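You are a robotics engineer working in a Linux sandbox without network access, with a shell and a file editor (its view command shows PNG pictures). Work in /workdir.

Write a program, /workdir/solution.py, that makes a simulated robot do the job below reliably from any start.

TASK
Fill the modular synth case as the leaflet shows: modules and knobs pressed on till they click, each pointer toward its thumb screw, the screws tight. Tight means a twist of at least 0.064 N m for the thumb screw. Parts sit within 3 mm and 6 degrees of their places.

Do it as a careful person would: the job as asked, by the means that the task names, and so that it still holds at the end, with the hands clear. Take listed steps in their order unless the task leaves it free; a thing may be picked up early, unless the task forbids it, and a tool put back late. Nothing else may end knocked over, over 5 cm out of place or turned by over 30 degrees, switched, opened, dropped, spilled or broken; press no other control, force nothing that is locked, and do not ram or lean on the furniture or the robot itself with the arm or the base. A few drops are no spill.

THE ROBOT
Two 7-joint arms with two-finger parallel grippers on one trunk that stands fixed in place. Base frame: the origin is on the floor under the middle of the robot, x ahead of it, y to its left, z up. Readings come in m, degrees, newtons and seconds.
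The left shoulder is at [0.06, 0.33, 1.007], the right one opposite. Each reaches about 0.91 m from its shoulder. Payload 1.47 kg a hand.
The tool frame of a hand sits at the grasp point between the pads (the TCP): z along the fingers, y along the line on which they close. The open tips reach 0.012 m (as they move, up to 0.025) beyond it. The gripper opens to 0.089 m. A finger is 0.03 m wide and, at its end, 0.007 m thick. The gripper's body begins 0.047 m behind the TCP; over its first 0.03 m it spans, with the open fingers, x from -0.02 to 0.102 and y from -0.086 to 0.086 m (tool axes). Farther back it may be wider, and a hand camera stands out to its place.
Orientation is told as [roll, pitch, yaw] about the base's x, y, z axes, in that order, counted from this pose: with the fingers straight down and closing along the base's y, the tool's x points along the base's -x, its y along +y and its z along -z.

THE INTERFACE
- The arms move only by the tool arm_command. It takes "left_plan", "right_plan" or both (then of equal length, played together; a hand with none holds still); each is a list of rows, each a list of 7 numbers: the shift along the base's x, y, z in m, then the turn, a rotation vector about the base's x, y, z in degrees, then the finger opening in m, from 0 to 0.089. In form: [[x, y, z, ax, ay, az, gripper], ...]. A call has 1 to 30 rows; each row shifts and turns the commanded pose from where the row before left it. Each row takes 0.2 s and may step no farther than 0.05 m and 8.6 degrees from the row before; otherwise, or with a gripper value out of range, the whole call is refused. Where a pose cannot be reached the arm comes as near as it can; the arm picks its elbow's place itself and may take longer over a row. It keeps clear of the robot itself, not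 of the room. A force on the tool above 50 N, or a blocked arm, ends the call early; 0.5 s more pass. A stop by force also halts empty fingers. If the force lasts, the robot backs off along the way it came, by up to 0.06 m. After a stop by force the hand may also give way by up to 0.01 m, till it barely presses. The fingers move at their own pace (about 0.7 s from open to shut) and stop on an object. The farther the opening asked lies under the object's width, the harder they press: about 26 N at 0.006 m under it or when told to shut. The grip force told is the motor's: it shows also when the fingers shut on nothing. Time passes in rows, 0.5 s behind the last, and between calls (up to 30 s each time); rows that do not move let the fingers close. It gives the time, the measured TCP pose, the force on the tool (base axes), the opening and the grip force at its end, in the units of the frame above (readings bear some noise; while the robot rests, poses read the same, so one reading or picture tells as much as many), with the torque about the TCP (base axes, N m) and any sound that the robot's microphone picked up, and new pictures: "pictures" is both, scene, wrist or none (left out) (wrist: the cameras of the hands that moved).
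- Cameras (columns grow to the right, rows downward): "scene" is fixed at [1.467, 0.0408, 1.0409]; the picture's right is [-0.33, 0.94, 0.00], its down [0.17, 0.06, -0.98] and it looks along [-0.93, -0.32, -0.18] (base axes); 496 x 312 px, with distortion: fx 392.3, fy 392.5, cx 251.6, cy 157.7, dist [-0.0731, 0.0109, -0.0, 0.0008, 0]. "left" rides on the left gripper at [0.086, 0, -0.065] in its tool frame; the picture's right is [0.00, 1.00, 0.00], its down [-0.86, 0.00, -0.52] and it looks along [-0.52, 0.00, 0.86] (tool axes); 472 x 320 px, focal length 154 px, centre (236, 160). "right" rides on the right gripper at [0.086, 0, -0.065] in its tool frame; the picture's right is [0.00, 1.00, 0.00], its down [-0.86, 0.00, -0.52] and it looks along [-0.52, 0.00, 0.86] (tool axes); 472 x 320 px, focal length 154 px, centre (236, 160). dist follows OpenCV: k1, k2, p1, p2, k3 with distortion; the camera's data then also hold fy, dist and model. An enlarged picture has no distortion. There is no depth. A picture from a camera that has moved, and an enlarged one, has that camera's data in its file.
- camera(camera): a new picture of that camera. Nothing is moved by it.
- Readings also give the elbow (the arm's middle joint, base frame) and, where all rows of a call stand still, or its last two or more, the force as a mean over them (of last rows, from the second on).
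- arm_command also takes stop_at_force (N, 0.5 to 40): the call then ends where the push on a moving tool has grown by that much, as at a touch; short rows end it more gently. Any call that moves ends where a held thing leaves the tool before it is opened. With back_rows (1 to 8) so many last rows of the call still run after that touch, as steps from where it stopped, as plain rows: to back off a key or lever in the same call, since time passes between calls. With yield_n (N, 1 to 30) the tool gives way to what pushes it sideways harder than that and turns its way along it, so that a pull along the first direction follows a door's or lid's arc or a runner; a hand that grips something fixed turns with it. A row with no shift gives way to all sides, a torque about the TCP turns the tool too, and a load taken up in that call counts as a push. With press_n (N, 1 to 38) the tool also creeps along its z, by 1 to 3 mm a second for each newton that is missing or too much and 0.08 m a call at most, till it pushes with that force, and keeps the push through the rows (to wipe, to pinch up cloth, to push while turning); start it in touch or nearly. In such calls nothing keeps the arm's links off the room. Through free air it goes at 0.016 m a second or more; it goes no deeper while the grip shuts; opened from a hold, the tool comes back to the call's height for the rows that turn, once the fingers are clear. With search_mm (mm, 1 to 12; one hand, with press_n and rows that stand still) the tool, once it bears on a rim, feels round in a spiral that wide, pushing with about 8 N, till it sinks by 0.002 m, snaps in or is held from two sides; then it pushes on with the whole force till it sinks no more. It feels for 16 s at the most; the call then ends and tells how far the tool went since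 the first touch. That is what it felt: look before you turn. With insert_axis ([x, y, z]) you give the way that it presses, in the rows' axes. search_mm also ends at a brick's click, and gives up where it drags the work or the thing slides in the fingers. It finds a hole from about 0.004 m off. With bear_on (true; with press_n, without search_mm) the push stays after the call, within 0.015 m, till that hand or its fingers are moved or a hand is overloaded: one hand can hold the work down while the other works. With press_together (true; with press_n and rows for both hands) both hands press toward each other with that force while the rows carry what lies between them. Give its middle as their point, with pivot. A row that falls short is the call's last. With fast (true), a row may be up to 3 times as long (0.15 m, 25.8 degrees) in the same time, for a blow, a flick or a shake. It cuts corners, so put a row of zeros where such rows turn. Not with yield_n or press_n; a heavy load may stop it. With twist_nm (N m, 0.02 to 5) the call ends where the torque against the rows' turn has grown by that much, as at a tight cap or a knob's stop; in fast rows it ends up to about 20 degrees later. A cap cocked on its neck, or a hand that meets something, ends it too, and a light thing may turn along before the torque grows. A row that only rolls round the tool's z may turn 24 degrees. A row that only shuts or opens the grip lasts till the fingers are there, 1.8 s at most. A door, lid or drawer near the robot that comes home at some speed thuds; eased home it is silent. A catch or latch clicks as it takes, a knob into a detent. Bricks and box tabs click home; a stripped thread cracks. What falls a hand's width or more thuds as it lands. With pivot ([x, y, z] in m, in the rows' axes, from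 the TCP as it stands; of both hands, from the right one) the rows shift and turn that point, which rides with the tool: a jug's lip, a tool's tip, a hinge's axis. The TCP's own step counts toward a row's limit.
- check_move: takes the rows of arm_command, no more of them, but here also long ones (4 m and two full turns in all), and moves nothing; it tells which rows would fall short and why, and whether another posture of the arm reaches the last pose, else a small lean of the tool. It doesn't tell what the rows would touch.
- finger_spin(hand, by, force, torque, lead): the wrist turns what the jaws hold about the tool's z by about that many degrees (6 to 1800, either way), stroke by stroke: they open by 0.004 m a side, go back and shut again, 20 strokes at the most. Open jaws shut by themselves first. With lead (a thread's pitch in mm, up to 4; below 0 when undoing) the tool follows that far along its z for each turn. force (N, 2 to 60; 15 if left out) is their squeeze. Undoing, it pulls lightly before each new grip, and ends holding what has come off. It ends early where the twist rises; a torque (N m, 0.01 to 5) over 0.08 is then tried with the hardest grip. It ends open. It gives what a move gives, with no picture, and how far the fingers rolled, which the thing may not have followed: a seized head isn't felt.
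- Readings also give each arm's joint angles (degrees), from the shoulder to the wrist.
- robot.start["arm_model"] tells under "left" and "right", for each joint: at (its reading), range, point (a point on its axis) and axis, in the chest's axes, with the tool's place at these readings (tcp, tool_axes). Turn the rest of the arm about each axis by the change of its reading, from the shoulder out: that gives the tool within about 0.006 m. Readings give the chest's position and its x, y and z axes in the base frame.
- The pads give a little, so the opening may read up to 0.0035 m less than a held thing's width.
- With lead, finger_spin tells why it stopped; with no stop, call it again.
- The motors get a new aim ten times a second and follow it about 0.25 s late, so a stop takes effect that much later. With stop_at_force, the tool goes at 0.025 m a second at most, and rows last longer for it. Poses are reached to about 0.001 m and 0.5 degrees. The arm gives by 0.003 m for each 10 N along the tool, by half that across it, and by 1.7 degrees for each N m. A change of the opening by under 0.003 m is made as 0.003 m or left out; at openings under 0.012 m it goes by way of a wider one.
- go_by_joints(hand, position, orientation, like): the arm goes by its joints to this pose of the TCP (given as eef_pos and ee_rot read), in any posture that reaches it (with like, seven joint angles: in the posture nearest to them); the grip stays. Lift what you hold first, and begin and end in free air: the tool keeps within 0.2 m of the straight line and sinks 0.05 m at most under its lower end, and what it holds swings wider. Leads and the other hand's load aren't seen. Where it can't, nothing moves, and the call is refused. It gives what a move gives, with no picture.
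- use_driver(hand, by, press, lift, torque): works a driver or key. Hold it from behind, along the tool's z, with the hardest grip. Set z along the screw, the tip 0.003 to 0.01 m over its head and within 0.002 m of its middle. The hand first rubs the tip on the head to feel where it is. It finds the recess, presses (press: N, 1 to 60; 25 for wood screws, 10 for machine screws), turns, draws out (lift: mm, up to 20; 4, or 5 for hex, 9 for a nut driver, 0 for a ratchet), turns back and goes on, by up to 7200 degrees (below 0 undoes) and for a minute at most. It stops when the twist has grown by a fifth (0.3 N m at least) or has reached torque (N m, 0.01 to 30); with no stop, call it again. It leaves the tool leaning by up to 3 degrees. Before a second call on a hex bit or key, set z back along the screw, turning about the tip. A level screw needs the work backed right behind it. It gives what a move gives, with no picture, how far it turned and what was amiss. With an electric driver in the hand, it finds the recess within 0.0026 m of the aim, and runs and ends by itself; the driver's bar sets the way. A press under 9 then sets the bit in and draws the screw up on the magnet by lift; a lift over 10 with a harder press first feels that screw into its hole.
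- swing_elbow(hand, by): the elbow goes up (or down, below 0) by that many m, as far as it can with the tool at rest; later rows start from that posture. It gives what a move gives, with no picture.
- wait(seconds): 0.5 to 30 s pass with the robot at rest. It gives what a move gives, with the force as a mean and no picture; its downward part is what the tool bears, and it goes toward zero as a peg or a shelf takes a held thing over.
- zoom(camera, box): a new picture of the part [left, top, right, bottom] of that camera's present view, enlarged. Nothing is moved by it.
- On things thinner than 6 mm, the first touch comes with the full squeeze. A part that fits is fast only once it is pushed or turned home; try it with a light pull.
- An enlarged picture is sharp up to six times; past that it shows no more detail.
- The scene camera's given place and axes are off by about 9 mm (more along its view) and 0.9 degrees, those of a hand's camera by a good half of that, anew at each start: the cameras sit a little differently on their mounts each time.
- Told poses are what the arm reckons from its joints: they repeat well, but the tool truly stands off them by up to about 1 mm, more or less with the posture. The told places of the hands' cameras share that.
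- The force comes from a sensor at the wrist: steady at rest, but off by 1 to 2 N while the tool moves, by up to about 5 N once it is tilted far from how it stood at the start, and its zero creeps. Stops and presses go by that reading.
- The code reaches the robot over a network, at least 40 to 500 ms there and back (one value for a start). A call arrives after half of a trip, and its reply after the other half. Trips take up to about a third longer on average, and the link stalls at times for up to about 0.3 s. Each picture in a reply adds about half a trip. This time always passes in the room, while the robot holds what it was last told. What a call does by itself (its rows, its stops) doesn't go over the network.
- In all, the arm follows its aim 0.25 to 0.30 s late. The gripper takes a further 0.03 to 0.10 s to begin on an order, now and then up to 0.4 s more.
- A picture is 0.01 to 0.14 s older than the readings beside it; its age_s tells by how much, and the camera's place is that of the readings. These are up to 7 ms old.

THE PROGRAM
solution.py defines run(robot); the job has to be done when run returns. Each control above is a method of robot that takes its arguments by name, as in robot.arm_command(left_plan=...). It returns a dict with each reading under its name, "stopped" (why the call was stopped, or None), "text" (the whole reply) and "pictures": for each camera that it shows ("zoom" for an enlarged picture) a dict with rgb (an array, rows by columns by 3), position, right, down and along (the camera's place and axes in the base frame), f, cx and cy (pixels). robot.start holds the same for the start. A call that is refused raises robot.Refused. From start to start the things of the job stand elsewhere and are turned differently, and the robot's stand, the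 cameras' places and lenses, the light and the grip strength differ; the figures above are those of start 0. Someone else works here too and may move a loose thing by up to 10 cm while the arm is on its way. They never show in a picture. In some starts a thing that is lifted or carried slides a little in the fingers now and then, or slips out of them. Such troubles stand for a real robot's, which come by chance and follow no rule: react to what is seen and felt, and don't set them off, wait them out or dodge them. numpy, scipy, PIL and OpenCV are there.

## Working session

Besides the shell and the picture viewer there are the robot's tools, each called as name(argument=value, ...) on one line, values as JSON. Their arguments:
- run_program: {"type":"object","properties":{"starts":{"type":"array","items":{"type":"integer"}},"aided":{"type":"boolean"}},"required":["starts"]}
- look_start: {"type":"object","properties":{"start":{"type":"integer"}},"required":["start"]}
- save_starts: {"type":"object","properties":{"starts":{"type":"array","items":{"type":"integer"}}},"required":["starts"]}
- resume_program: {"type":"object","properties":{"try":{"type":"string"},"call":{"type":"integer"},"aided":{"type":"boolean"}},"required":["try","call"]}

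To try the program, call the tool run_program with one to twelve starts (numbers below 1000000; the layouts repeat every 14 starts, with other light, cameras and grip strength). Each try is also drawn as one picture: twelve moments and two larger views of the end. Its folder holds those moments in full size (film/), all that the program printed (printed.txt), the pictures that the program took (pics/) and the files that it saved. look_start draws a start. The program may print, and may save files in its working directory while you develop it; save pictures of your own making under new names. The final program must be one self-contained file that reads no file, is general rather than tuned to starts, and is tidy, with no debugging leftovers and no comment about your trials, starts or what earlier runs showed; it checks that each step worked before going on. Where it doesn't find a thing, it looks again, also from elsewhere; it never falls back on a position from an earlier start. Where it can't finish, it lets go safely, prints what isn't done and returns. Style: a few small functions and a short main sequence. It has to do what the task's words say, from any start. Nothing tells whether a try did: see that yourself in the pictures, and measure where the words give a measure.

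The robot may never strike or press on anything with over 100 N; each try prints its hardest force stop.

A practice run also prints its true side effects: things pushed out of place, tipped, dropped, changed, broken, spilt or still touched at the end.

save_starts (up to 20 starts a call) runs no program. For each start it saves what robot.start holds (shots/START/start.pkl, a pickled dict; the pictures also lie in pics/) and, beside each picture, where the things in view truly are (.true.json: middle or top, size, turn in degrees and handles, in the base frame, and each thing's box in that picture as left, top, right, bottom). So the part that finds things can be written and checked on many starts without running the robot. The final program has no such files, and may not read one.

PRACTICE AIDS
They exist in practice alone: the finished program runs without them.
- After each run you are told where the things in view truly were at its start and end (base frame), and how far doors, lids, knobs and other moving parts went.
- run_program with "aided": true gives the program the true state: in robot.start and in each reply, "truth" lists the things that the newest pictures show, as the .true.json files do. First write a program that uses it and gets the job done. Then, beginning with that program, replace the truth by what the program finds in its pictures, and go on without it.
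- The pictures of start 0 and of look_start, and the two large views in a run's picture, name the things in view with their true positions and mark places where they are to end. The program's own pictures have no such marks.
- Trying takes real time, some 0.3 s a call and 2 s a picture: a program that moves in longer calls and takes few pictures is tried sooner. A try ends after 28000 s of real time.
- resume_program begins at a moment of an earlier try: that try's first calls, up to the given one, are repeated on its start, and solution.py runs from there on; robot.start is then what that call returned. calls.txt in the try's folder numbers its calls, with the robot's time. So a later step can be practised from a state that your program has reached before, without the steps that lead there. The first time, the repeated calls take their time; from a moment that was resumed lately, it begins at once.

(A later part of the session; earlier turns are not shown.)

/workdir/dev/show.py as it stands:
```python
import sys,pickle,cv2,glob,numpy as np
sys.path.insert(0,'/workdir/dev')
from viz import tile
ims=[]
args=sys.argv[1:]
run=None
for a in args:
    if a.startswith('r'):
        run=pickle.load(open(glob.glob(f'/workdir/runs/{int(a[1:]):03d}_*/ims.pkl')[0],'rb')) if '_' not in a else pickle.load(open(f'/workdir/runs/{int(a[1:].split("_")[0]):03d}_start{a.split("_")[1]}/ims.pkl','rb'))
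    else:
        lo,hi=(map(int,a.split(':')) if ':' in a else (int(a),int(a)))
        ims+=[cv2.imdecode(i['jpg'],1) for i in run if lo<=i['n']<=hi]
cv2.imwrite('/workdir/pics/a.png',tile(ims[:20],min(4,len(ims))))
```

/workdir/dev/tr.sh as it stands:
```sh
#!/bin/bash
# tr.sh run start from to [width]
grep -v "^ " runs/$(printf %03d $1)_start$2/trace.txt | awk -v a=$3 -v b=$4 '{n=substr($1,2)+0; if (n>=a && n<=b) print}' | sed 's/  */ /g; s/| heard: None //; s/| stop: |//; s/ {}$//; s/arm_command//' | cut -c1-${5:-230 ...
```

run_program(starts=[112,113,114,116,118,120,123,124,130,135,138,144])

```text
start 112: the program ran to its end; ended at 1581 s after 667 calls; force stops 0; side effects: none; picture: runs/032_start112/film.png
truly, at the start (base frame, m): modular synth case middle [0.759, -0.198, 0.752], turned -63.0 degrees; oscillator module middle [0.588, -0.245, 0.756], turned -178.0 degrees; noise module middle [0.921, -0.282, 0.756], turned 174.0 degrees; filter module middle [0.479, -0.23, 0.756], turned -155.0 degrees; thumb screw middle [0.628, -0.421, 0.738], turned -29.0 degrees; thumb screw middle [0.679, -0.392, 0.738], turned 66.0 degrees; thumb screw middle [0.579, -0.42, 0.738], turned 106.0 degrees; blue knob middle [0.499, -0.453, 0.738], turned 6.0 degrees; red knob middle [0.422, -0.411, 0.738], turned -91.0 degrees; screw block middle [0.525, -0.372, 0.738], turned 180.0 degrees; modular synth leaflet middle [0.693, -0.582, 0.863], turned -180.0 degrees
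truly, at the end (base frame, m): modular synth case middle [0.68, -0.185, 0.752], turned -64.0 degrees; oscillator module middle [0.66, -0.144, 0.764], turned -64.0 degrees; noise module middle [0.682, -0.189, 0.764], turned -64.0 degrees; filter module middle [0.702, -0.231, 0.764], turned -64.0 degrees; thumb screw middle [0.71, -0.119, 0.773], turned 107.0 degrees; thumb screw middle [0.752, -0.206, 0.773], turned 115.0 degrees; thumb screw middle [0.732, -0.165, 0.773], turned 126.0 degrees; blue knob middle [0.676, -0.136, 0.781], turned -65.0 degrees; red knob middle [0.718, -0.223, 0.781], turned -64.0 degrees; screw block middle [0.523, -0.371, 0.738], turned 180.0 degrees
{'oscillator': [0.0, -0.1, -0.1], 'noise': [-0.3, 0.7, 0.3], 'filter': [-0.6, 0.2, 0.5], 'screw 1': [0.6, 1.0, 0.1], 'screw 2': [1.1, -0.6, -0.1], 'screw 3': [1.2, 0.0, -0.1], 'blue knob': [0.7, 0.3, -0.1], 'red knob': [1.1, -0.4, 0.4]}
troubles: ['[287] the block is no longer where it was'] clock 1580.7 calls 667

start 113: the program ran to its end; ended at 1623 s after 698 calls; force stops 0; side effects: none; picture: runs/032_start113/film.png
truly, at the start (base frame, m): modular synth case middle [0.744, -0.173, 0.752], turned -169.0 degrees; oscillator module middle [0.559, -0.116, 0.756], turned -179.0 degrees; noise module middle [0.93, -0.301, 0.756], turned -180.0 degrees; filter module middle [0.486, -0.121, 0.756], turned -180.0 degrees; thumb screw middle [0.475, -0.331, 0.738], turned 64.0 degrees; thumb screw middle [0.589, -0.328, 0.738], turned -140.0 degrees; thumb screw middle [0.528, -0.02, 0.738], turned -18.0 degrees; blue knob middle [0.772, -0.345, 0.738], turned -62.0 degrees; red knob middle [0.708, -0.346, 0.738], turned 49.0 degrees; screw block middle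 [0.525, -0.272, 0.738], turned 180.0 degrees; modular synth leaflet middle [0.69, -0.484, 0.863], turned 180.0 degrees
truly, at the end (base frame, m): modular synth case middle [0.697, -0.151, 0.752], turned -169.0 degrees; oscillator module middle [0.742, -0.142, 0.764], turned -169.0 degrees; noise module middle [0.693, -0.152, 0.764], turned -169.0 degrees; filter module middle [0.648, -0.16, 0.764], turned -168.0 degrees; thumb screw middle [0.753, -0.197, 0.773], turned 118.0 degrees; thumb screw middle [0.703, -0.206, 0.773], turned 118.0 degrees; thumb screw middle [0.659, -0.215, 0.773], turned 77.0 degrees; blue knob middle [0.746, -0.159, 0.781], turned -167.0 degrees; red knob middle [0.651, -0.178, 0.781], turned -168.0 degrees; screw block middle [0.525, -0.272, 0.738], turned -180.0 degrees; modular synth leaflet middle [0.69, -0.484, 0.863], turned 180.0 degrees
{'oscillator': [0.6, 0.1, 0.1], 'noise': [0.6, -0.2, -0.3], 'filter': [0.8, 0.0, 0.0], 'screw 1': [1.4, -0.2, 0.1], 'screw 2': [0.3, -0.4, 0.1], 'screw 3': [0.7, -0.2, 0.2], 'blue knob': [1.0, -0.5, 0.7], 'red knob': [0.4, 1.1, 0.3]}
troubles: ['[236] the hand met something on its way to the screw 2', '[262] the hand met something on its way to the screw 2', '[294] a move was stopped in row 4 : the held thing left the tool'] clock 1622.4 calls 698

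start 114: the program ran to its end; ended at 1451 s after 558 calls; force stops 0; side effects: none; picture: runs/032_start114/film.png
truly, at the start (base frame, m): modular synth case middle [0.776, -0.121, 0.752], turned -180.0 degrees; oscillator module middle [0.617, 0.033, 0.756], turned -167.0 degrees; noise module middle [0.74, -0.263, 0.75], turned 90.0 degrees; filter module middle [0.502, 0.093, 0.756], turned -146.0 degrees; thumb screw middle [0.502, -0.28, 0.738], turned 21.0 degrees; thumb screw middle [0.606, -0.133, 0.738], turned -29.0 degrees; thumb screw middle [0.44, -0.231, 0.738], turned 97.0 degrees; blue knob middle [0.608, -0.268, 0.738], turned 128.0 degrees; red knob middle [0.57, -0.082, 0.738], turned 95.0 degrees; screw block middle [0.525, -0.222, 0.738], turned 180.0 degrees; modular synth leaflet middle [0.709, -0.43, 0.863], turned 179.0 degrees
truly, at the end (base frame, m): modular synth case middle [0.715, -0.145, 0.752], turned 172.0 degrees; oscillator module middle [0.76, -0.152, 0.764], turned 171.0 degrees; noise module middle [0.71, -0.145, 0.764], turned 171.0 degrees; filter module middle [0.665, -0.138, 0.764], turned 172.0 degrees; thumb screw middle [0.702, -0.2, 0.773], turned 91.0 degrees; thumb screw middle [0.752, -0.208, 0.773], turned 122.0 degrees; thumb screw middle [0.657, -0.193, 0.773], turned 79.0 degrees; blue knob middle [0.757, -0.17, 0.781], turned 171.0 degrees; red knob middle [0.662, -0.156, 0.781], turned 172.0 degrees; screw block middle [0.526, -0.222, 0.738], turned 180.0 degrees; modular synth leaflet middle [0.709, -0.43, 0.863], turned 179.0 degrees
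{'oscillator': [-0.4, -0.3, -0.6], 'noise': [0.3, -0.2, 0.4], 'filter': [-1.0, 0.0, -0.1], 'screw 1': [1.3, 0.3, -0.1], 'screw 2': [1.6, -0.3, -0.0], 'screw 3': [1.0, -0.5, -0.1], 'blue knob': [-0.5, 1.0, -0.6], 'red knob': [1.1, 0.6, 0.2]}
troubles: None clock 1450.7 calls 558

start 116: the program ran to its end; ended at 1672 s after 705 calls; force stops 0; side effects: none; picture: runs/032_start116/film.png
truly, at the start (base frame, m): modular synth case middle [0.701, -0.111, 0.752], turned -88.0 degrees; oscillator module middle [0.571, -0.017, 0.756], turned -7.0 degrees; noise module middle [0.87, -0.128, 0.75], turned -143.0 degrees; filter module middle [0.455, -0.067, 0.756], turned -179.0 degrees; thumb screw middle [0.416, -0.309, 0.738], turned 3.0 degrees; thumb screw middle [0.444, -0.227, 0.738], turned 63.0 degrees; thumb screw middle [0.594, -0.159, 0.738], turned -13.0 degrees; blue knob middle [0.555, -0.234, 0.738], turned -62.0 degrees; red knob middle [0.601, -0.246, 0.738], turned -94.0 degrees; screw block middle [0.525, -0.172, 0.738], turned 180.0 degrees; modular synth leaflet middle [0.69, -0.384, 0.863], turned 180.0 degrees
truly, at the end (base frame, m): modular synth case middle [0.671, -0.118, 0.752], turned -78.0 degrees; oscillator module middle [0.661, -0.074, 0.764], turned -78.0 degrees; noise module middle [0.672, -0.123, 0.764], turned -78.0 degrees; filter module middle [0.681, -0.168, 0.764], turned -78.0 degrees; thumb screw middle [0.736, -0.157, 0.773], turned 62.0 degrees; thumb screw middle [0.716, -0.062, 0.773], turned 72.0 degrees; thumb screw middle [0.726, -0.112, 0.773], turned 76.0 degrees; blue knob middle [0.679, -0.07, 0.781], turned -78.0 degrees; red knob middle [0.699, -0.164, 0.781], turned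 -77.0 degrees; screw block middle [0.525, -0.173, 0.738], turned 180.0 degrees; modular synth leaflet middle [0.69, -0.384, 0.863], turned 180.0 degrees
{'oscillator': [0.1, 0.1, 0.1], 'noise': [0.2, 0.2, 0.6], 'filter': [-0.3, -0.0, 0.2], 'screw 1': [1.2, -0.1, -0.1], 'screw 2': [0.8, -1.4, 0.3], 'screw 3': [0.7, -0.6, 0.2], 'blue knob': [0.5, -0.3, -0.5], 'red knob': [0.8, 0.3, 0.3]}
troubles: ['[641] the red knob does not sit well in the fingers'] clock 1671.8 calls 705

start 118: the program ran to its end; ended at 1333 s after 575 calls; force stops 0; side effects: none; picture: runs/032_start118/film.png
truly, at the start (base frame, m): modular synth case middle [0.748, -0.2, 0.752], turned -168.0 degrees; oscillator module middle [0.553, -0.169, 0.756], turned 177.0 degrees; noise module middle [0.929, -0.27, 0.756], turned 180.0 degrees; filter module middle [0.491, 0.006, 0.756], turned 157.0 degrees; thumb screw middle [0.532, -0.349, 0.738], turned -129.0 degrees; thumb screw middle [0.578, -0.329, 0.738], turned 161.0 degrees; thumb screw middle [0.718, -0.078, 0.738], turned -29.0 degrees; blue knob middle [0.703, -0.348, 0.738], turned -123.0 degrees; red knob middle [0.419, -0.259, 0.738], turned 69.0 degrees; modular synth leaflet middle [0.69, -0.484, 0.863], turned 180.0 degrees; screw block middle [0.525, -0.272, 0.738], turned 180.0 degrees
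truly, at the end (base frame, m): modular synth case middle [0.694, -0.161, 0.752], turned -170.0 degrees; oscillator module middle [0.739, -0.153, 0.764], turned -170.0 degrees; noise module middle [0.689, -0.162, 0.764], turned -170.0 degrees; filter module middle [0.644, -0.17, 0.764], turned -170.0 degrees; thumb screw middle [0.749, -0.208, 0.773], turned 102.0 degrees; thumb screw middle [0.699, -0.217, 0.773], turned 82.0 degrees; thumb screw middle [0.654, -0.225, 0.773], turned 79.0 degrees; blue knob middle [0.742, -0.17, 0.781], turned -169.0 degrees; red knob middle [0.647, -0.188, 0.781], turned -169.0 degrees; screw block middle [0.525, -0.273, 0.738], turned 180.0 degrees; modular synth leaflet middle [0.69, -0.484, 0.863], turned 180.0 degrees
{'oscillator': [-0.1, 0.0, 0.1], 'noise': [0.2, 0.5, -0.6], 'filter': [0.0, 0.1, 0.2], 'screw 1': [0.7, 0.0, 0.1], 'screw 2': [1.3, -0.6, -0.0], 'screw 3': [0.3, 0.2, -0.1], 'blue knob': [0.7, 0.6, -0.2], 'red knob': [0.2, 0.8, -0.1]}
troubles: None clock 1333.2 calls 575

start 120: the program ran to its end; ended at 1636 s after 791 calls; force stops 0; side effects: none; picture: runs/032_start120/film.png
truly, at the start (base frame, m): modular synth case middle [0.726, -0.079, 0.752], turned 77.0 degrees; oscillator module middle [0.583, -0.073, 0.756], turned 176.0 degrees; noise module middle [0.87, -0.296, 0.75], turned 112.0 degrees; filter module middle [0.458, -0.156, 0.756], turned 170.0 degrees; thumb screw middle [0.556, 0.036, 0.738], turned 178.0 degrees; thumb screw middle [0.632, -0.282, 0.738], turned -8.0 degrees; thumb screw middle [0.761, -0.349, 0.738], turned -48.0 degrees; blue knob middle [0.726, -0.268, 0.738], turned 171.0 degrees; red knob middle [0.626, -0.339, 0.738], turned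 124.0 degrees; screw block middle [0.525, -0.272, 0.738], turned 180.0 degrees
truly, at the end (base frame, m): modular synth case middle [0.725, -0.08, 0.752], turned 77.0 degrees; oscillator module middle [0.715, -0.125, 0.764], turned 77.0 degrees; noise module middle [0.726, -0.075, 0.765], turned 77.0 degrees; filter module middle [0.736, -0.031, 0.764], turned 77.0 degrees; thumb screw middle [0.671, -0.063, 0.773], turned 116.0 degrees; thumb screw middle [0.66, -0.112, 0.773], turned 110.0 degrees; thumb screw middle [0.682, -0.018, 0.773], turned 57.0 degrees; blue knob middle [0.697, -0.121, 0.781], turned 77.0 degrees; red knob middle [0.719, -0.027, 0.781], turned 77.0 degrees; screw block middle [0.525, -0.273, 0.738], turned 180.0 degrees; modular synth leaflet middle [0.7, -0.485, 0.863], turned -180.0 degrees
{'oscillator': [0.0, 0.2, -0.1], 'noise': [0.0, -0.6, -0.1], 'filter': [-0.1, 0.0, 0.2], 'screw 1': [0.8, 1.2, 0.2], 'screw 2': [0.7, 1.6, 0.0], 'screw 3': [0.2, -0.4, -0.1], 'blue knob': [0.7, -0.5, 0.2], 'red knob': [0.5, 0.1, -0.3]}
troubles: ['[564] a move was stopped in row 5 : the held thing left the tool', '[595] a move was stopped in row 1 : the arm was blocked (forearm on something outside)', '[664] a move was stopped in row 5 : the held thing left the tool'] clock 1636.0 calls 791

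start 123: the program ran to its end; ended at 1526 s after 618 calls; force stops 0; side effects: none; picture: runs/032_start123/film.png
truly, at the start (base frame, m): modular synth case middle [0.687, -0.316, 0.752], turned 88.0 degrees; oscillator module middle [0.671, -0.089, 0.756], turned -177.0 degrees; noise module middle [0.882, -0.22, 0.75], turned 51.0 degrees; filter module middle [0.545, -0.163, 0.756], turned -179.0 degrees; thumb screw middle [0.432, -0.412, 0.738], turned 162.0 degrees; thumb screw middle [0.498, -0.425, 0.738], turned 116.0 degrees; thumb screw middle [0.552, -0.31, 0.738], turned -13.0 degrees; blue knob middle [0.545, -0.431, 0.738], turned -17.0 degrees; red knob middle [0.546, -0.272, 0.738], turned 171.0 degrees; screw block middle [0.525, -0.372, 0.738], turned 180.0 degrees; modular synth leaflet middle [0.705, -0.57, 0.863], turned 178.0 degrees
truly, at the end (base frame, m): modular synth case middle [0.685, -0.316, 0.752], turned 88.0 degrees; oscillator module middle [0.684, -0.361, 0.764], turned 88.0 degrees; noise module middle [0.685, -0.311, 0.765], turned 88.0 degrees; filter module middle [0.687, -0.265, 0.764], turned 88.0 degrees; thumb screw middle [0.63, -0.309, 0.773], turned 107.0 degrees; thumb screw middle [0.628, -0.36, 0.773], turned -89.0 degrees; thumb screw middle [0.631, -0.264, 0.773], turned 93.0 degrees; blue knob middle [0.666, -0.361, 0.781], turned 87.0 degrees; red knob middle [0.669, -0.265, 0.781], turned 90.0 degrees; screw block middle [0.525, -0.372, 0.738], turned -180.0 degrees
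{'oscillator': [-0.0, 0.3, -0.5], 'noise': [0.5, 0.3, 0.1], 'filter': [0.0, -0.2, 0.1], 'screw 1': [0.6, -0.9, 0.3], 'screw 2': [0.8, -1.0, 0.3], 'screw 3': [0.5, 0.3, 0.3], 'blue knob': [0.6, -1.2, -0.2], 'red knob': [0.5, 0.4, 0.6]}
troubles: ['[140] a move was stopped in row 6 : the held thing left the tool', '[221] a move was stopped in row 4 : the held thing left the tool'] clock 1525.5 calls 618

start 124: the program ran to its end; ended at 1239 s after 651 calls; force stops 0; side effects: none; picture: runs/032_start124/film.png
truly, at the start (base frame, m): modular synth case middle [0.806, 0.0, 0.752], turned -16.0 degrees; oscillator module middle [0.61, 0.059, 0.756], turned -5.0 degrees; noise module middle [0.758, -0.179, 0.75], turned -84.0 degrees; filter module middle [0.492, 0.069, 0.756], turned -27.0 degrees; thumb screw middle [0.619, -0.159, 0.738], turned -10.0 degrees; thumb screw middle [0.567, -0.109, 0.738], turned 11.0 degrees; thumb screw middle [0.633, -0.227, 0.738], turned -41.0 degrees; blue knob middle [0.431, -0.086, 0.738], turned 108.0 degrees; red knob middle [0.623, -0.094, 0.738], turned -123.0 degrees; screw block middle [0.525, -0.172, 0.738], turned 180.0 degrees; modular synth leaflet middle [0.69, -0.384, 0.863], turned 180.0 degrees
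truly, at the end (base frame, m): modular synth case middle [0.806, 0.0, 0.752], turned -16.0 degrees; oscillator module middle [0.762, 0.012, 0.765], turned -16.0 degrees; noise module middle [0.592, -0.112, 0.76], turned -80.0 degrees; filter module middle [0.492, 0.069, 0.756], turned -27.0 degrees; thumb screw middle [0.618, -0.16, 0.738], turned -100.0 degrees; thumb screw middle [0.543, 0.02, 0.738], turned -80.0 degrees; thumb screw middle [0.633, -0.227, 0.738], turned -41.0 degrees; blue knob middle [0.431, -0.086, 0.738], turned 108.0 degrees; red knob middle [0.622, -0.085, 0.738], turned -124.0 degrees; screw block middle [0.525, -0.172, 0.738], turned 180.0 degrees; modular synth leaflet middle [0.69, -0.384, 0.863], turned 180.0 degrees
Stopped, as the noise was not found. Not done: noise, filter, screw 1, screw 2, screw 3, blue knob, red knob
{'oscillator': [0.5, 0.1, 0.1]}
troubles: ['[98] a move was stopped in row 6 : the held thing left the tool', '[198] the noise is no longer where it was', '[280] the noise was not found', '[367] the noise was not found', '[463] the noise was not found', '[548] the noise was not found', '[644] the noise was not found'] clock 1239.0 calls 651

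start 130: the program ran to its end; ended at 1529 s after 676 calls; force stops 0; side effects: none; picture: runs/032_start130/film.png
truly, at the start (base frame, m): modular synth case middle [0.701, -0.111, 0.752], turned -88.0 degrees; oscillator module middle [0.571, -0.017, 0.756], turned -7.0 degrees; noise module middle [0.87, -0.128, 0.75], turned -143.0 degrees; filter module middle [0.455, -0.067, 0.756], turned -179.0 degrees; thumb screw middle [0.416, -0.309, 0.738], turned 3.0 degrees; thumb screw middle [0.444, -0.227, 0.738], turned 63.0 degrees; thumb screw middle [0.594, -0.159, 0.738], turned -13.0 degrees; blue knob middle [0.555, -0.234, 0.738], turned -62.0 degrees; red knob middle [0.601, -0.246, 0.738], turned -94.0 degrees; screw block middle [0.525, -0.172, 0.738], turned 180.0 degrees; modular synth leaflet middle [0.69, -0.384, 0.863], turned 180.0 degrees
truly, at the end (base frame, m): modular synth case middle [0.67, -0.119, 0.752], turned -77.0 degrees; oscillator module middle [0.66, -0.075, 0.764], turned -77.0 degrees; noise module middle [0.671, -0.124, 0.764], turned -76.0 degrees; filter module middle [0.681, -0.168, 0.764], turned -77.0 degrees; thumb screw middle [0.736, -0.156, 0.773], turned 104.0 degrees; thumb screw middle [0.726, -0.111, 0.773], turned 72.0 degrees; thumb screw middle [0.714, -0.062, 0.773], turned 47.0 degrees; blue knob middle [0.677, -0.07, 0.781], turned -77.0 degrees; red knob middle [0.699, -0.164, 0.781], turned -76.0 degrees; screw block middle [0.525, -0.173, 0.738], turned -180.0 degrees; modular synth leaflet middle [0.69, -0.384, 0.863], turned 180.0 degrees
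{'oscillator': [-0.4, 0.1, 0.2], 'noise': [-0.3, 0.3, -0.2], 'filter': [0.5, 0.2, 0.1], 'screw 1': [1.2, 0.4, 0.1], 'screw 2': [1.3, -0.9, -0.1], 'screw 3': [0.9, -0.4, 0.1], 'blue knob': [0.8, 0.2, -0.1], 'red knob': [0.6, 0.2, 0.3]}
troubles: None clock 1528.6 calls 676

start 135: the program ran to its end; ended at 1754 s after 791 calls; force stops 0; side effects: none; picture: runs/032_start135/film.png
truly, at the start (base frame, m): modular synth case middle [0.738, -0.287, 0.752], turned 180.0 degrees; oscillator module middle [0.566, -0.255, 0.756], turned -180.0 degrees; noise module middle [0.919, -0.25, 0.75], turned 6.0 degrees; filter module middle [0.493, -0.234, 0.756], turned -179.0 degrees; thumb screw middle [0.664, -0.411, 0.738], turned -109.0 degrees; thumb screw middle [0.536, -0.44, 0.738], turned -113.0 degrees; blue knob middle [0.614, -0.442, 0.738], turned 61.0 degrees; red knob middle [0.698, -0.061, 0.738], turned -40.0 degrees; screw block middle [0.525, -0.372, 0.738], turned 180.0 degrees; modular synth leaflet middle [0.688, -0.578, 0.863], turned 178.0 degrees
truly, at the end (base frame, m): modular synth case middle [0.715, -0.278, 0.752], turned 179.0 degrees; oscillator module middle [0.76, -0.278, 0.764], turned 179.0 degrees; noise module middle [0.709, -0.278, 0.764], turned 179.0 degrees; filter module middle [0.664, -0.277, 0.764], turned 179.0 degrees; thumb screw middle [0.759, -0.334, 0.773], turned 29.0 degrees; thumb screw middle [0.709, -0.334, 0.773], turned 66.0 degrees; thumb screw middle [0.663, -0.333, 0.773], turned 119.0 degrees; blue knob middle [0.76, -0.296, 0.781], turned 180.0 degrees; red knob middle [0.663, -0.295, 0.781], turned -180.0 degrees; screw block middle [0.524, -0.372, 0.738], turned 180.0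 degrees
{'oscillator': [-0.4, 0.0, -0.4], 'noise': [-0.6, -0.1, -0.6], 'filter': [-0.2, -0.1, -0.7], 'screw 1': [0.8, -1.0, -0.0], 'screw 2': [0.9, -0.6, 0.1], 'screw 3': [1.0, -0.6, -0.0], 'blue knob': [0.1, 0.5, 0.3], 'red knob': [0.3, -0.8, 0.5]}
troubles: ['[57] a move was stopped in row 3 : the held thing left the tool', '[258] the screw 1 did not get into the block', '[291] the screw 1 is no longer where it was'] clock 1753.5 calls 791

start 138: the program ran to its end; ended at 1849 s after 830 calls; force stops 0; side effects: none; picture: runs/032_start138/film.png
truly, at the start (base frame, m): modular synth case middle [0.806, 0.0, 0.752], turned -16.0 degrees; oscillator module middle [0.61, 0.059, 0.756], turned -5.0 degrees; noise module middle [0.758, -0.179, 0.75], turned -84.0 degrees; filter module middle [0.492, 0.069, 0.756], turned -27.0 degrees; thumb screw middle [0.619, -0.159, 0.738], turned -10.0 degrees; thumb screw middle [0.567, -0.109, 0.738], turned 11.0 degrees; thumb screw middle [0.633, -0.227, 0.738], turned -41.0 degrees; blue knob middle [0.431, -0.086, 0.738], turned 108.0 degrees; red knob middle [0.623, -0.094, 0.738], turned -123.0 degrees; screw block middle [0.525, -0.172, 0.738], turned 180.0 degrees; modular synth leaflet middle [0.69, -0.384, 0.863], turned 180.0 degrees
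truly, at the end (base frame, m): modular synth case middle [0.566, 0.035, 0.752], turned -18.0 degrees; oscillator module middle [0.522, 0.049, 0.764], turned -18.0 degrees; noise module middle [0.57, 0.033, 0.764], turned -18.0 degrees; filter module middle [0.614, 0.019, 0.764], turned -18.0 degrees; thumb screw middle [0.539, 0.102, 0.773], turned 14.0 degrees; thumb screw middle [0.588, 0.087, 0.773], turned 107.0 degrees; thumb screw middle [0.631, 0.072, 0.773], turned 152.0 degrees; blue knob middle [0.528, 0.066, 0.781], turned -18.0 degrees; red knob middle [0.619, 0.037, 0.781], turned -17.0 degrees; screw block middle [0.523, -0.172, 0.738], turned 180.0 degrees; modular synth leaflet middle [0.69, -0.384, 0.863], turned 180.0 degrees
{'oscillator': [0.5, 0.2, 0.0], 'noise': [0.9, 0.1, -0.1], 'filter': [0.3, 0.1, 0.1], 'screw 1': [0.9, 0.3, 0.1], 'screw 2': [0.4, 0.4, 0.2], 'screw 3': [0.5, 0.5, 0.2], 'blue knob': [0.2, -0.5, -0.3], 'red knob': [-0.4, 0.6, -0.2]}
troubles: ['[254] the screw 1 did not get into the block', '[323] a move was stopped in row 5 : the held thing left the tool'] clock 1848.5 calls 830

start 144: the program ran to its end; ended at 1551 s after 659 calls; force stops 0; side effects: none; picture: runs/032_start144/film.png
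truly, at the start (base frame, m): modular synth case middle [0.701, -0.111, 0.752], turned -88.0 degrees; oscillator module middle [0.571, -0.017, 0.756], turned -7.0 degrees; noise module middle [0.87, -0.128, 0.75], turned -143.0 degrees; filter module middle [0.455, -0.067, 0.756], turned -179.0 degrees; thumb screw middle [0.416, -0.309, 0.738], turned 3.0 degrees; thumb screw middle [0.444, -0.227, 0.738], turned 63.0 degrees; thumb screw middle [0.594, -0.159, 0.738], turned -13.0 degrees; blue knob middle [0.555, -0.234, 0.738], turned -62.0 degrees; red knob middle [0.601, -0.246, 0.738], turned -94.0 degrees; screw block middle [0.525, -0.172, 0.738], turned 180.0 degrees; modular synth leaflet middle [0.69, -0.384, 0.863], turned 180.0 degrees
truly, at the end (base frame, m): modular synth case middle [0.669, -0.12, 0.752], turned -78.0 degrees; oscillator module middle [0.659, -0.075, 0.765], turned -78.0 degrees; noise module middle [0.67, -0.124, 0.764], turned -77.0 degrees; filter module middle [0.679, -0.169, 0.764], turned -78.0 degrees; thumb screw middle [0.714, -0.063, 0.773], turned 81.0 degrees; thumb screw middle [0.724, -0.113, 0.773], turned 76.0 degrees; thumb screw middle [0.734, -0.158, 0.773], turned 90.0 degrees; blue knob middle [0.677, -0.071, 0.781], turned -78.0 degrees; red knob middle [0.697, -0.165, 0.781], turned -77.0 degrees; screw block middle [0.524, -0.172, 0.738], turned 180.0 degrees; modular synth leaflet middle [0.69, -0.384, 0.863], turned 180.0 degrees
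{'oscillator': [0.1, -0.7, -0.0], 'noise': [0.0, 0.3, 0.8], 'filter': [-0.0, -0.4, -0.5], 'screw 1': [0.3, -0.1, -0.1], 'screw 2': [0.7, -1.2, 0.2], 'screw 3': [1.0, 0.3, 0.1], 'blue knob': [0.8, -0.0, -0.1], 'red knob': [0.4, 1.3, 0.9]}
troubles: None clock 1550.7 calls 659
```

```bash
cd /workdir; dev/tr.sh 32 120 555 612 260 | grep -v "locate\|let_go\|yield_n" | cut -c1-250 | head -40; sed -n '590,597p' runs/032_start120/calls.txt
```

```text
[559 t1266] fit 174 red knob 0.91 [ 625.7 -339.4 738.1] d [-0.4 -0.2 0. -0. -0. 0.4]
[564 t1274] *  {} | stop: stopped in row 5 : the held thing left the tool F [0.6, -0.1, 0.2] T [0.04, 0.08, 0.01] p [0.6702, -0.2798, 0.7832] w 0.0 q [-1.6, 36.3, 5.3, 100.2, 5.8, 37.1, -40.4]
[564 t1274] !! TROUBLE a move was stopped in row 5 (right hand): the held thing left the tool; the commanded pose is now the measured one
[564 t1274] recover q [ -2. 36. 5. 100. 6. 37. -40.]
[572 t1282] fit 175 case 0.94 [725.1 -80.4 750.9] d [-0.1 -0.1 -0.2 0. 0. -0.1]
[572 t1282] push_on red knob q [ 19. 25. 1. 101. -0. 39. 0.]
[575 t1287] fit 176 red knob 0.88 [ 657.4 -309.4 739. ] d [-12.3 -29.4 1.7 -93.6 26.8 -60.8]
[575 t1287] plan red knob w20 c0.77 t10@-146 > t55@90 table [528.7 -75.4 758.2] False 7.9s
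[583 t1306] fit 177 red knob 0.68 [ 657. -309.5 739. ] d [-0.4 -0.1 0. 0. -0. -0.2]
[590 t1315] SWING [-11. 36. 22. 102. 20. 54. -70.] [ 6. 34. 1. 100. 33. 59. -78.] dev 5.0 room 20.0 leaf 68.0
[590 t1316] * go_by_joints {} | stop: F [0.3, -0.4, -0.4] T [0.09, 0.03, 0.01] p [0.5876, -0.1678, 0.7965] w 0.0199 q [5.6, 34.4, 2.0, 100.2, 32.0, 58.5, -77.8]
[594 t1321] fit 178 red knob held 0.99 [528.9 -61.8 765.5] d [-0.1 -0.1 -0.3 2.2 35.4 80.6]
[595 t1324] *  {'stop_at_force': 10} | stop: stopped in row 1 : the arm was blocked (forearm on something outside) F [-0.1, -0.7, -0.3] T [0.09, -0.05, -0.01] p [0.5283, -0.0623, 0.7842] w 0.0199 q [-47.8, 63.0, 64.5, 125.9, 4.7, 17.4, -97.7] {'the r
[595 t1324] !! TROUBLE a move was stopped in row 1 (right hand): the arm was blocked (forearm on something outside); the commanded pose is now the measured one
[595 t1324] recover q [-48. 63. 64. 126. 5. 17. -98.]
[600 t1330] SWING [-37. 46. 59. 123. 4. 37. -75.] [ -3. 28. 23. 120. 43. 48. -101.] dev 33.0 room -2.0 leaf 26.0
[600 t1332] * go_by_joints {} | stop: F [0.0, -0.5, 0.0] T [0.08, -0.01, -0.02] p [0.4687, -0.0598, 0.7872] w 0.0199 q [-3.8, 28.1, 23.9, 120.5, 42.6, 47.8, -101.1] {'stops so far': 1}
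[604 t1337] SWING [ 23. 26. -0. 113. -21. 70. -27.] [ 1. 29. 24. 113. -31. 75. -19.] dev 5.0 room 14.0 leaf 119.0
[604 t1339] * go_by_joints {} | stop: F [0.5, -0.1, -0.1] T [0.03, 0.05, -0.04] p [0.4664, -0.2389, 0.7921] w 0.0199 q [1.6, 28.6, 23.5, 112.5, -30.6, 74.6, -19.1] {'stops so far': 1}
[608 t1347] *  {'stop_at_force': 3} | stop: stopped in row 7 : touch F [0.8, -0.6, 0.8] T [0.07, -0.03, -0.1] p [0.6556, -0.2875, 0.8179] w 0.0199 q [30.3, 57.0, -2.2, 87.7, -80.6, 92.0, 54.4] {'stops so far': 1}
590 1316.3 s go_by_joints
591 1317.9 s arm_command
592 1319.5 s arm_command
593 1321.1 s arm_command
594 1321.2 s zoom
595 1324.5 s arm_command
596 1325.4 s arm_command
597 1326.8 s arm_command
```

```bash
cd /workdir; dev/tr.sh 32 124 84 282 200 | grep -v "locate\|let_go\|yield_n\|SWING\|go_by" | awk '!/ fit / || $6>0.5 || $7>0.5' | cut -c1-170 | head -60
```

```text
[91 t169] fit 99 noise 0.80 [ 757.7 -179. 748.6] d [ 0.1 -0.8 -0.2 0. -0. 0.3]
[98 t180] *  {} | stop: stopped in row 6 : the held thing left the tool F [2.0, -1.0, 0.5] T [0.08, 0.19, -0.03] p [0.5848, -0.1257, 0.8446] w 0.0 q [3.9, 59.8, 19.5, 50.
[98 t180] !! TROUBLE a move was stopped in row 6 (right hand): the held thing left the tool; the commanded pose is now the measured one
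[98 t180] recover q [ 4. 60. 20. 50. 5. 104. -100.]
[109 t194] fit 100 case 0.97 [805.8 -0.3 751. ] d [-0.2 -0.4 0. 0. 0. 0.1]
[109 t194] plug_in noise q [26. 48. -3. 64. 3. 53. -1.]
[114 t202] fit 101 noise 0.26 [ 599.6 -136.7 787.4] d [-0.5 -0.9 -0. 0. 0. -0.1]
[118 t208] fit 102 noise 0.39 [ 579.8 -155.5 765. ] d [-20.3 -19.8 -22.4 138.9 -64. -77.5]
[118 t208] fit 103 noise 0.64 [ 594.9 -125.8 756.6] d [ -5.2 10. -30.8 -33.2 -41.6 -13.2]
[118 t208] survey q [ 20. 4. -4. 126. 2. 34. -65.]
[139 t238] fit 104 noise 0.48 [ 592.4 -110.9 749.4] d [ -7.8 24.9 -38. -26.8 -37.8 -16.6]
[139 t238] fit 105 noise 0.28 [ 956.2 -112.9 749. ] d [356.1 22.8 -38.4 68.2 105.5 1.3]
[139 t238] fit 106 noise 0.31 [ 956.2 -139.9 749.1] d [356.1 -4.1 -38.3 68.5 105.3 1.1]
[139 t238] fit 107 noise 0.30 [ 956.4 -165.9 749. ] d [356.2 -30.2 -38.4 69. 105. 0.9]
[139 t238] fit 108 noise 0.36 [ 957.1 -219.2 749. ] d [357. -83.4 -38.4 76. 100.1 -3.5]
[139 t238] fit 109 noise 0.34 [ 956.3 -193.6 749.1] d [ 356.2 -57.8 -38.3 -54.3 -5.1 -108.6]
[139 t238] fit 110 noise 0.35 [ 954.1 -250.2 749. ] d [ 354. -114.5 -38.4 -54.2 -5.5 -108. ]
[139 t238] fit 111 noise 0.39 [588.6 -85.7 748.9] d [-11.6 50.1 -38.5 126.8 36.6 -43.4]
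[139 t238] fit 112 noise 0.48 [783.2 -47.2 788.9] d [183.1 88.6 1.5 -0.9 130.4 37.9]
[139 t238] fit 113 noise 0.42 [815. -67. 788.9] d [214.9 68.7 1.5 -31.6 -34.4 -30.2]
[139 t238] fit 114 noise 0.38 [853. -72.7 788.7] d [252.8 63.1 1.3 -34.6 -32. -39. ]
[139 t238] fit 115 noise 0.32 [796.8 49.3 788.7] d [196.7 185.1 1.3 83.2 94.4 -8.2]
[139 t238] fit 116 noise 0.37 [881.1 -80. 788.8] d [281. 55.7 1.4 138.8 -2.3 -59.7]
[139 t238] fit 117 noise 0.36 [757.3 -39.8 788.7] d [157.2 95.9 1.3 0.5 130.2 37.2]
[139 t238] fit 118 noise 0.34 [782.4 -18.5 788.8] d [182.3 117.2 1.4 40.1 -43.2 129.6]
[139 t238] fit 119 noise 0.46 [731.9 24.4 788.6] d [131.8 160.2 1.2 84.8 93.1 -9.3]
[144 t262] fit 120 noise 0.51 [ 593.4 -124.9 749.1] d [ 0.8 -14.8 0.1 0. 0. -0.9]
[154 t278] fit 121 noise 0.48 [588.5 -91.3 749. ] d [ -4.1 18.8 -0. 166.4 34.6 0.2]
[154 t278] fit 122 noise 0.59 [ 595.5 -129.6 754.7] d [ 2.9 -19.5 5.7 -15.7 -4.8 -0.8]
[158 t288] fit 123 noise 0.47 [761.7 -39.5 788.7] d [-20.9 8.1 -0. -0. -0. 2.9]
[162 t295] fit 124 noise 0.56 [754.8 -47.2 788.8] d [ -27.8 0.4 0.1 0. 0. -173.4]
[162 t295] fit 125 noise 0.44 [784. -47.5 792.2] d [ 1.4 0.1 3.4 -2.3 -6.4 4.1]
[166 t305] fit 126 noise 0.50 [795.9 -49. 788.7] d [-19.2 18.6 -0. 42.6 172.9 15.5]
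[170 t311] fit 127 noise 0.50 [800.6 -66.1 788.7] d [-14.5 1.5 0. -0. 0. -96.9]
[170 t311] fit 128 noise 0.38 [813.1 -66. 792.6] d [-2. 1.6 3.8 -5.9 -9.3 -0.9]
[174 t322] fit 129 noise 0.52 [851.4 -70.2 788.5] d [-1.2 2.4 -0.2 -0. -0. -0.7]
[179 t330] fit 130 noise 0.41 [859. -71.3 788.7] d [ 6.4 1.3 -0. 0. -0. 2.8]
[179 t330] fit 131 noise 0.42 [850. -73.8 798.6] d [ -2.6 -1.2 9.9 -4.7 -17.1 -3.3]
[187 t348] fit 132 noise 0.52 [586.8 -92.6 749. ] d [-3.3 -7.5 -0. -0. 0. 6.1]
[191 t354] fit 133 noise 0.37 [ 591.8 -107.8 755.1] d [ 1.7 -22.7 6.1 -84. -12.9 3.5]
[191 t354] fit 134 noise 0.32 [595.5 -70.1 797.5] d [ 5.4 15. 48.5 -52.5 82. -44.7]
[191 t354] plan noise w32 c0.52 t3@-59 > t5@150 table [529.5 -56.5 761.9] False 7.8s
[198 t372] fit 135 noise 0.41 [ 594.9 -125.7 756.6] d [-0. 0. 0. 0. -0. -0.1]
[198 t372] !! TROUBLE the noise is no longer where it was
[198 t372] recover q [ 23. 32. -2. 101. -3. 47. 13.]
[206 t381] fit 136 case 0.97 [805.7 -0.2 751. ] d [-0.1 0.2 0. -0. -0. -0. ]
[206 t381] plug_in noise q [22. 48. 3. 64. -3. 54. 1.]
[211 t389] fit 137 noise 0.52 [ 592.7 -122.7 748.9] d [-2.2 3.1 -7.6 7.5 2.2 -2.7]
[216 t397] fit 138 noise 0.48 [ 614.6 -116.2 749.1] d [ 19.7 9.5 -7.5 174.9 31.8 1.6]
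[216 t397] fit 139 noise 0.57 [ 596. -127.1 759.3] d [ 1.1 -1.3 2.8 -3.3 -1.6 0.1]
[216 t397] survey q [ 11. 8. 6. 128. 1. 29. -64.]
[236 t425] fit 140 noise 0.41 [ 595.3 -122.1 749.6] d [ 0.4 3.7 -7. 7.5 2.1 -3.6]
[236 t425] fit 141 noise 0.45 [590.4 -97.7 754.8] d [-4.5 28.1 -1.7 91.5 15.4 -0.9]
[236 t425] fit 142 noise 0.30 [ 956.8 -113.1 749. ] d [361.8 12.7 -7.6 113.5 138.3 3.5]
[236 t425] fit 143 noise 0.32 [ 956.7 -140.9 749.1] d [361.7 -15.1 -7.5 114.4 137.5 3.5]
[236 t425] fit 144 noise 0.33 [ 956.9 -168.2 749. ] d [361.9 -42.4 -7.5 115. 137. 3.5]
[236 t425] fit 145 noise 0.31 [ 955.2 -193.1 749. ] d [360.3 -67.3 -7.6 7.5 -4.8 -99.8]
[236 t425] fit 146 noise 0.29 [ 955.3 -219.6 749. ] d [360.4 -93.8 -7.5 7.5 -4.7 -99.4]
[236 t425] fit 147 noise 0.35 [ 954.5 -251.2 749. ] d [ 359.5 -125.4 -7.5 7.5 -4.8 -100.2]
[236 t425] fit 148 noise 0.40 [ 573.2 -161.5 764.6] d [-21.8 -35.8 8. 7.8 -3.8 -87.8]
```

```bash
cd /workdir; python dev/show.py r32_124 99:102 120:121 135:135 137:138 >/dev/null 2>&1; cp pics/a.png pics/b.png; python dev/show.py r32_120 176:178 > /dev/null 2>&1; grep "^\[595" runs/032_start120/trace.txt | head -1 | cut -c250-600
```

```text
9, 4.7, 17.4, -97.7] {'the right forearm leant on something, up to 17 N': '', 'stops so far': 1}
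```

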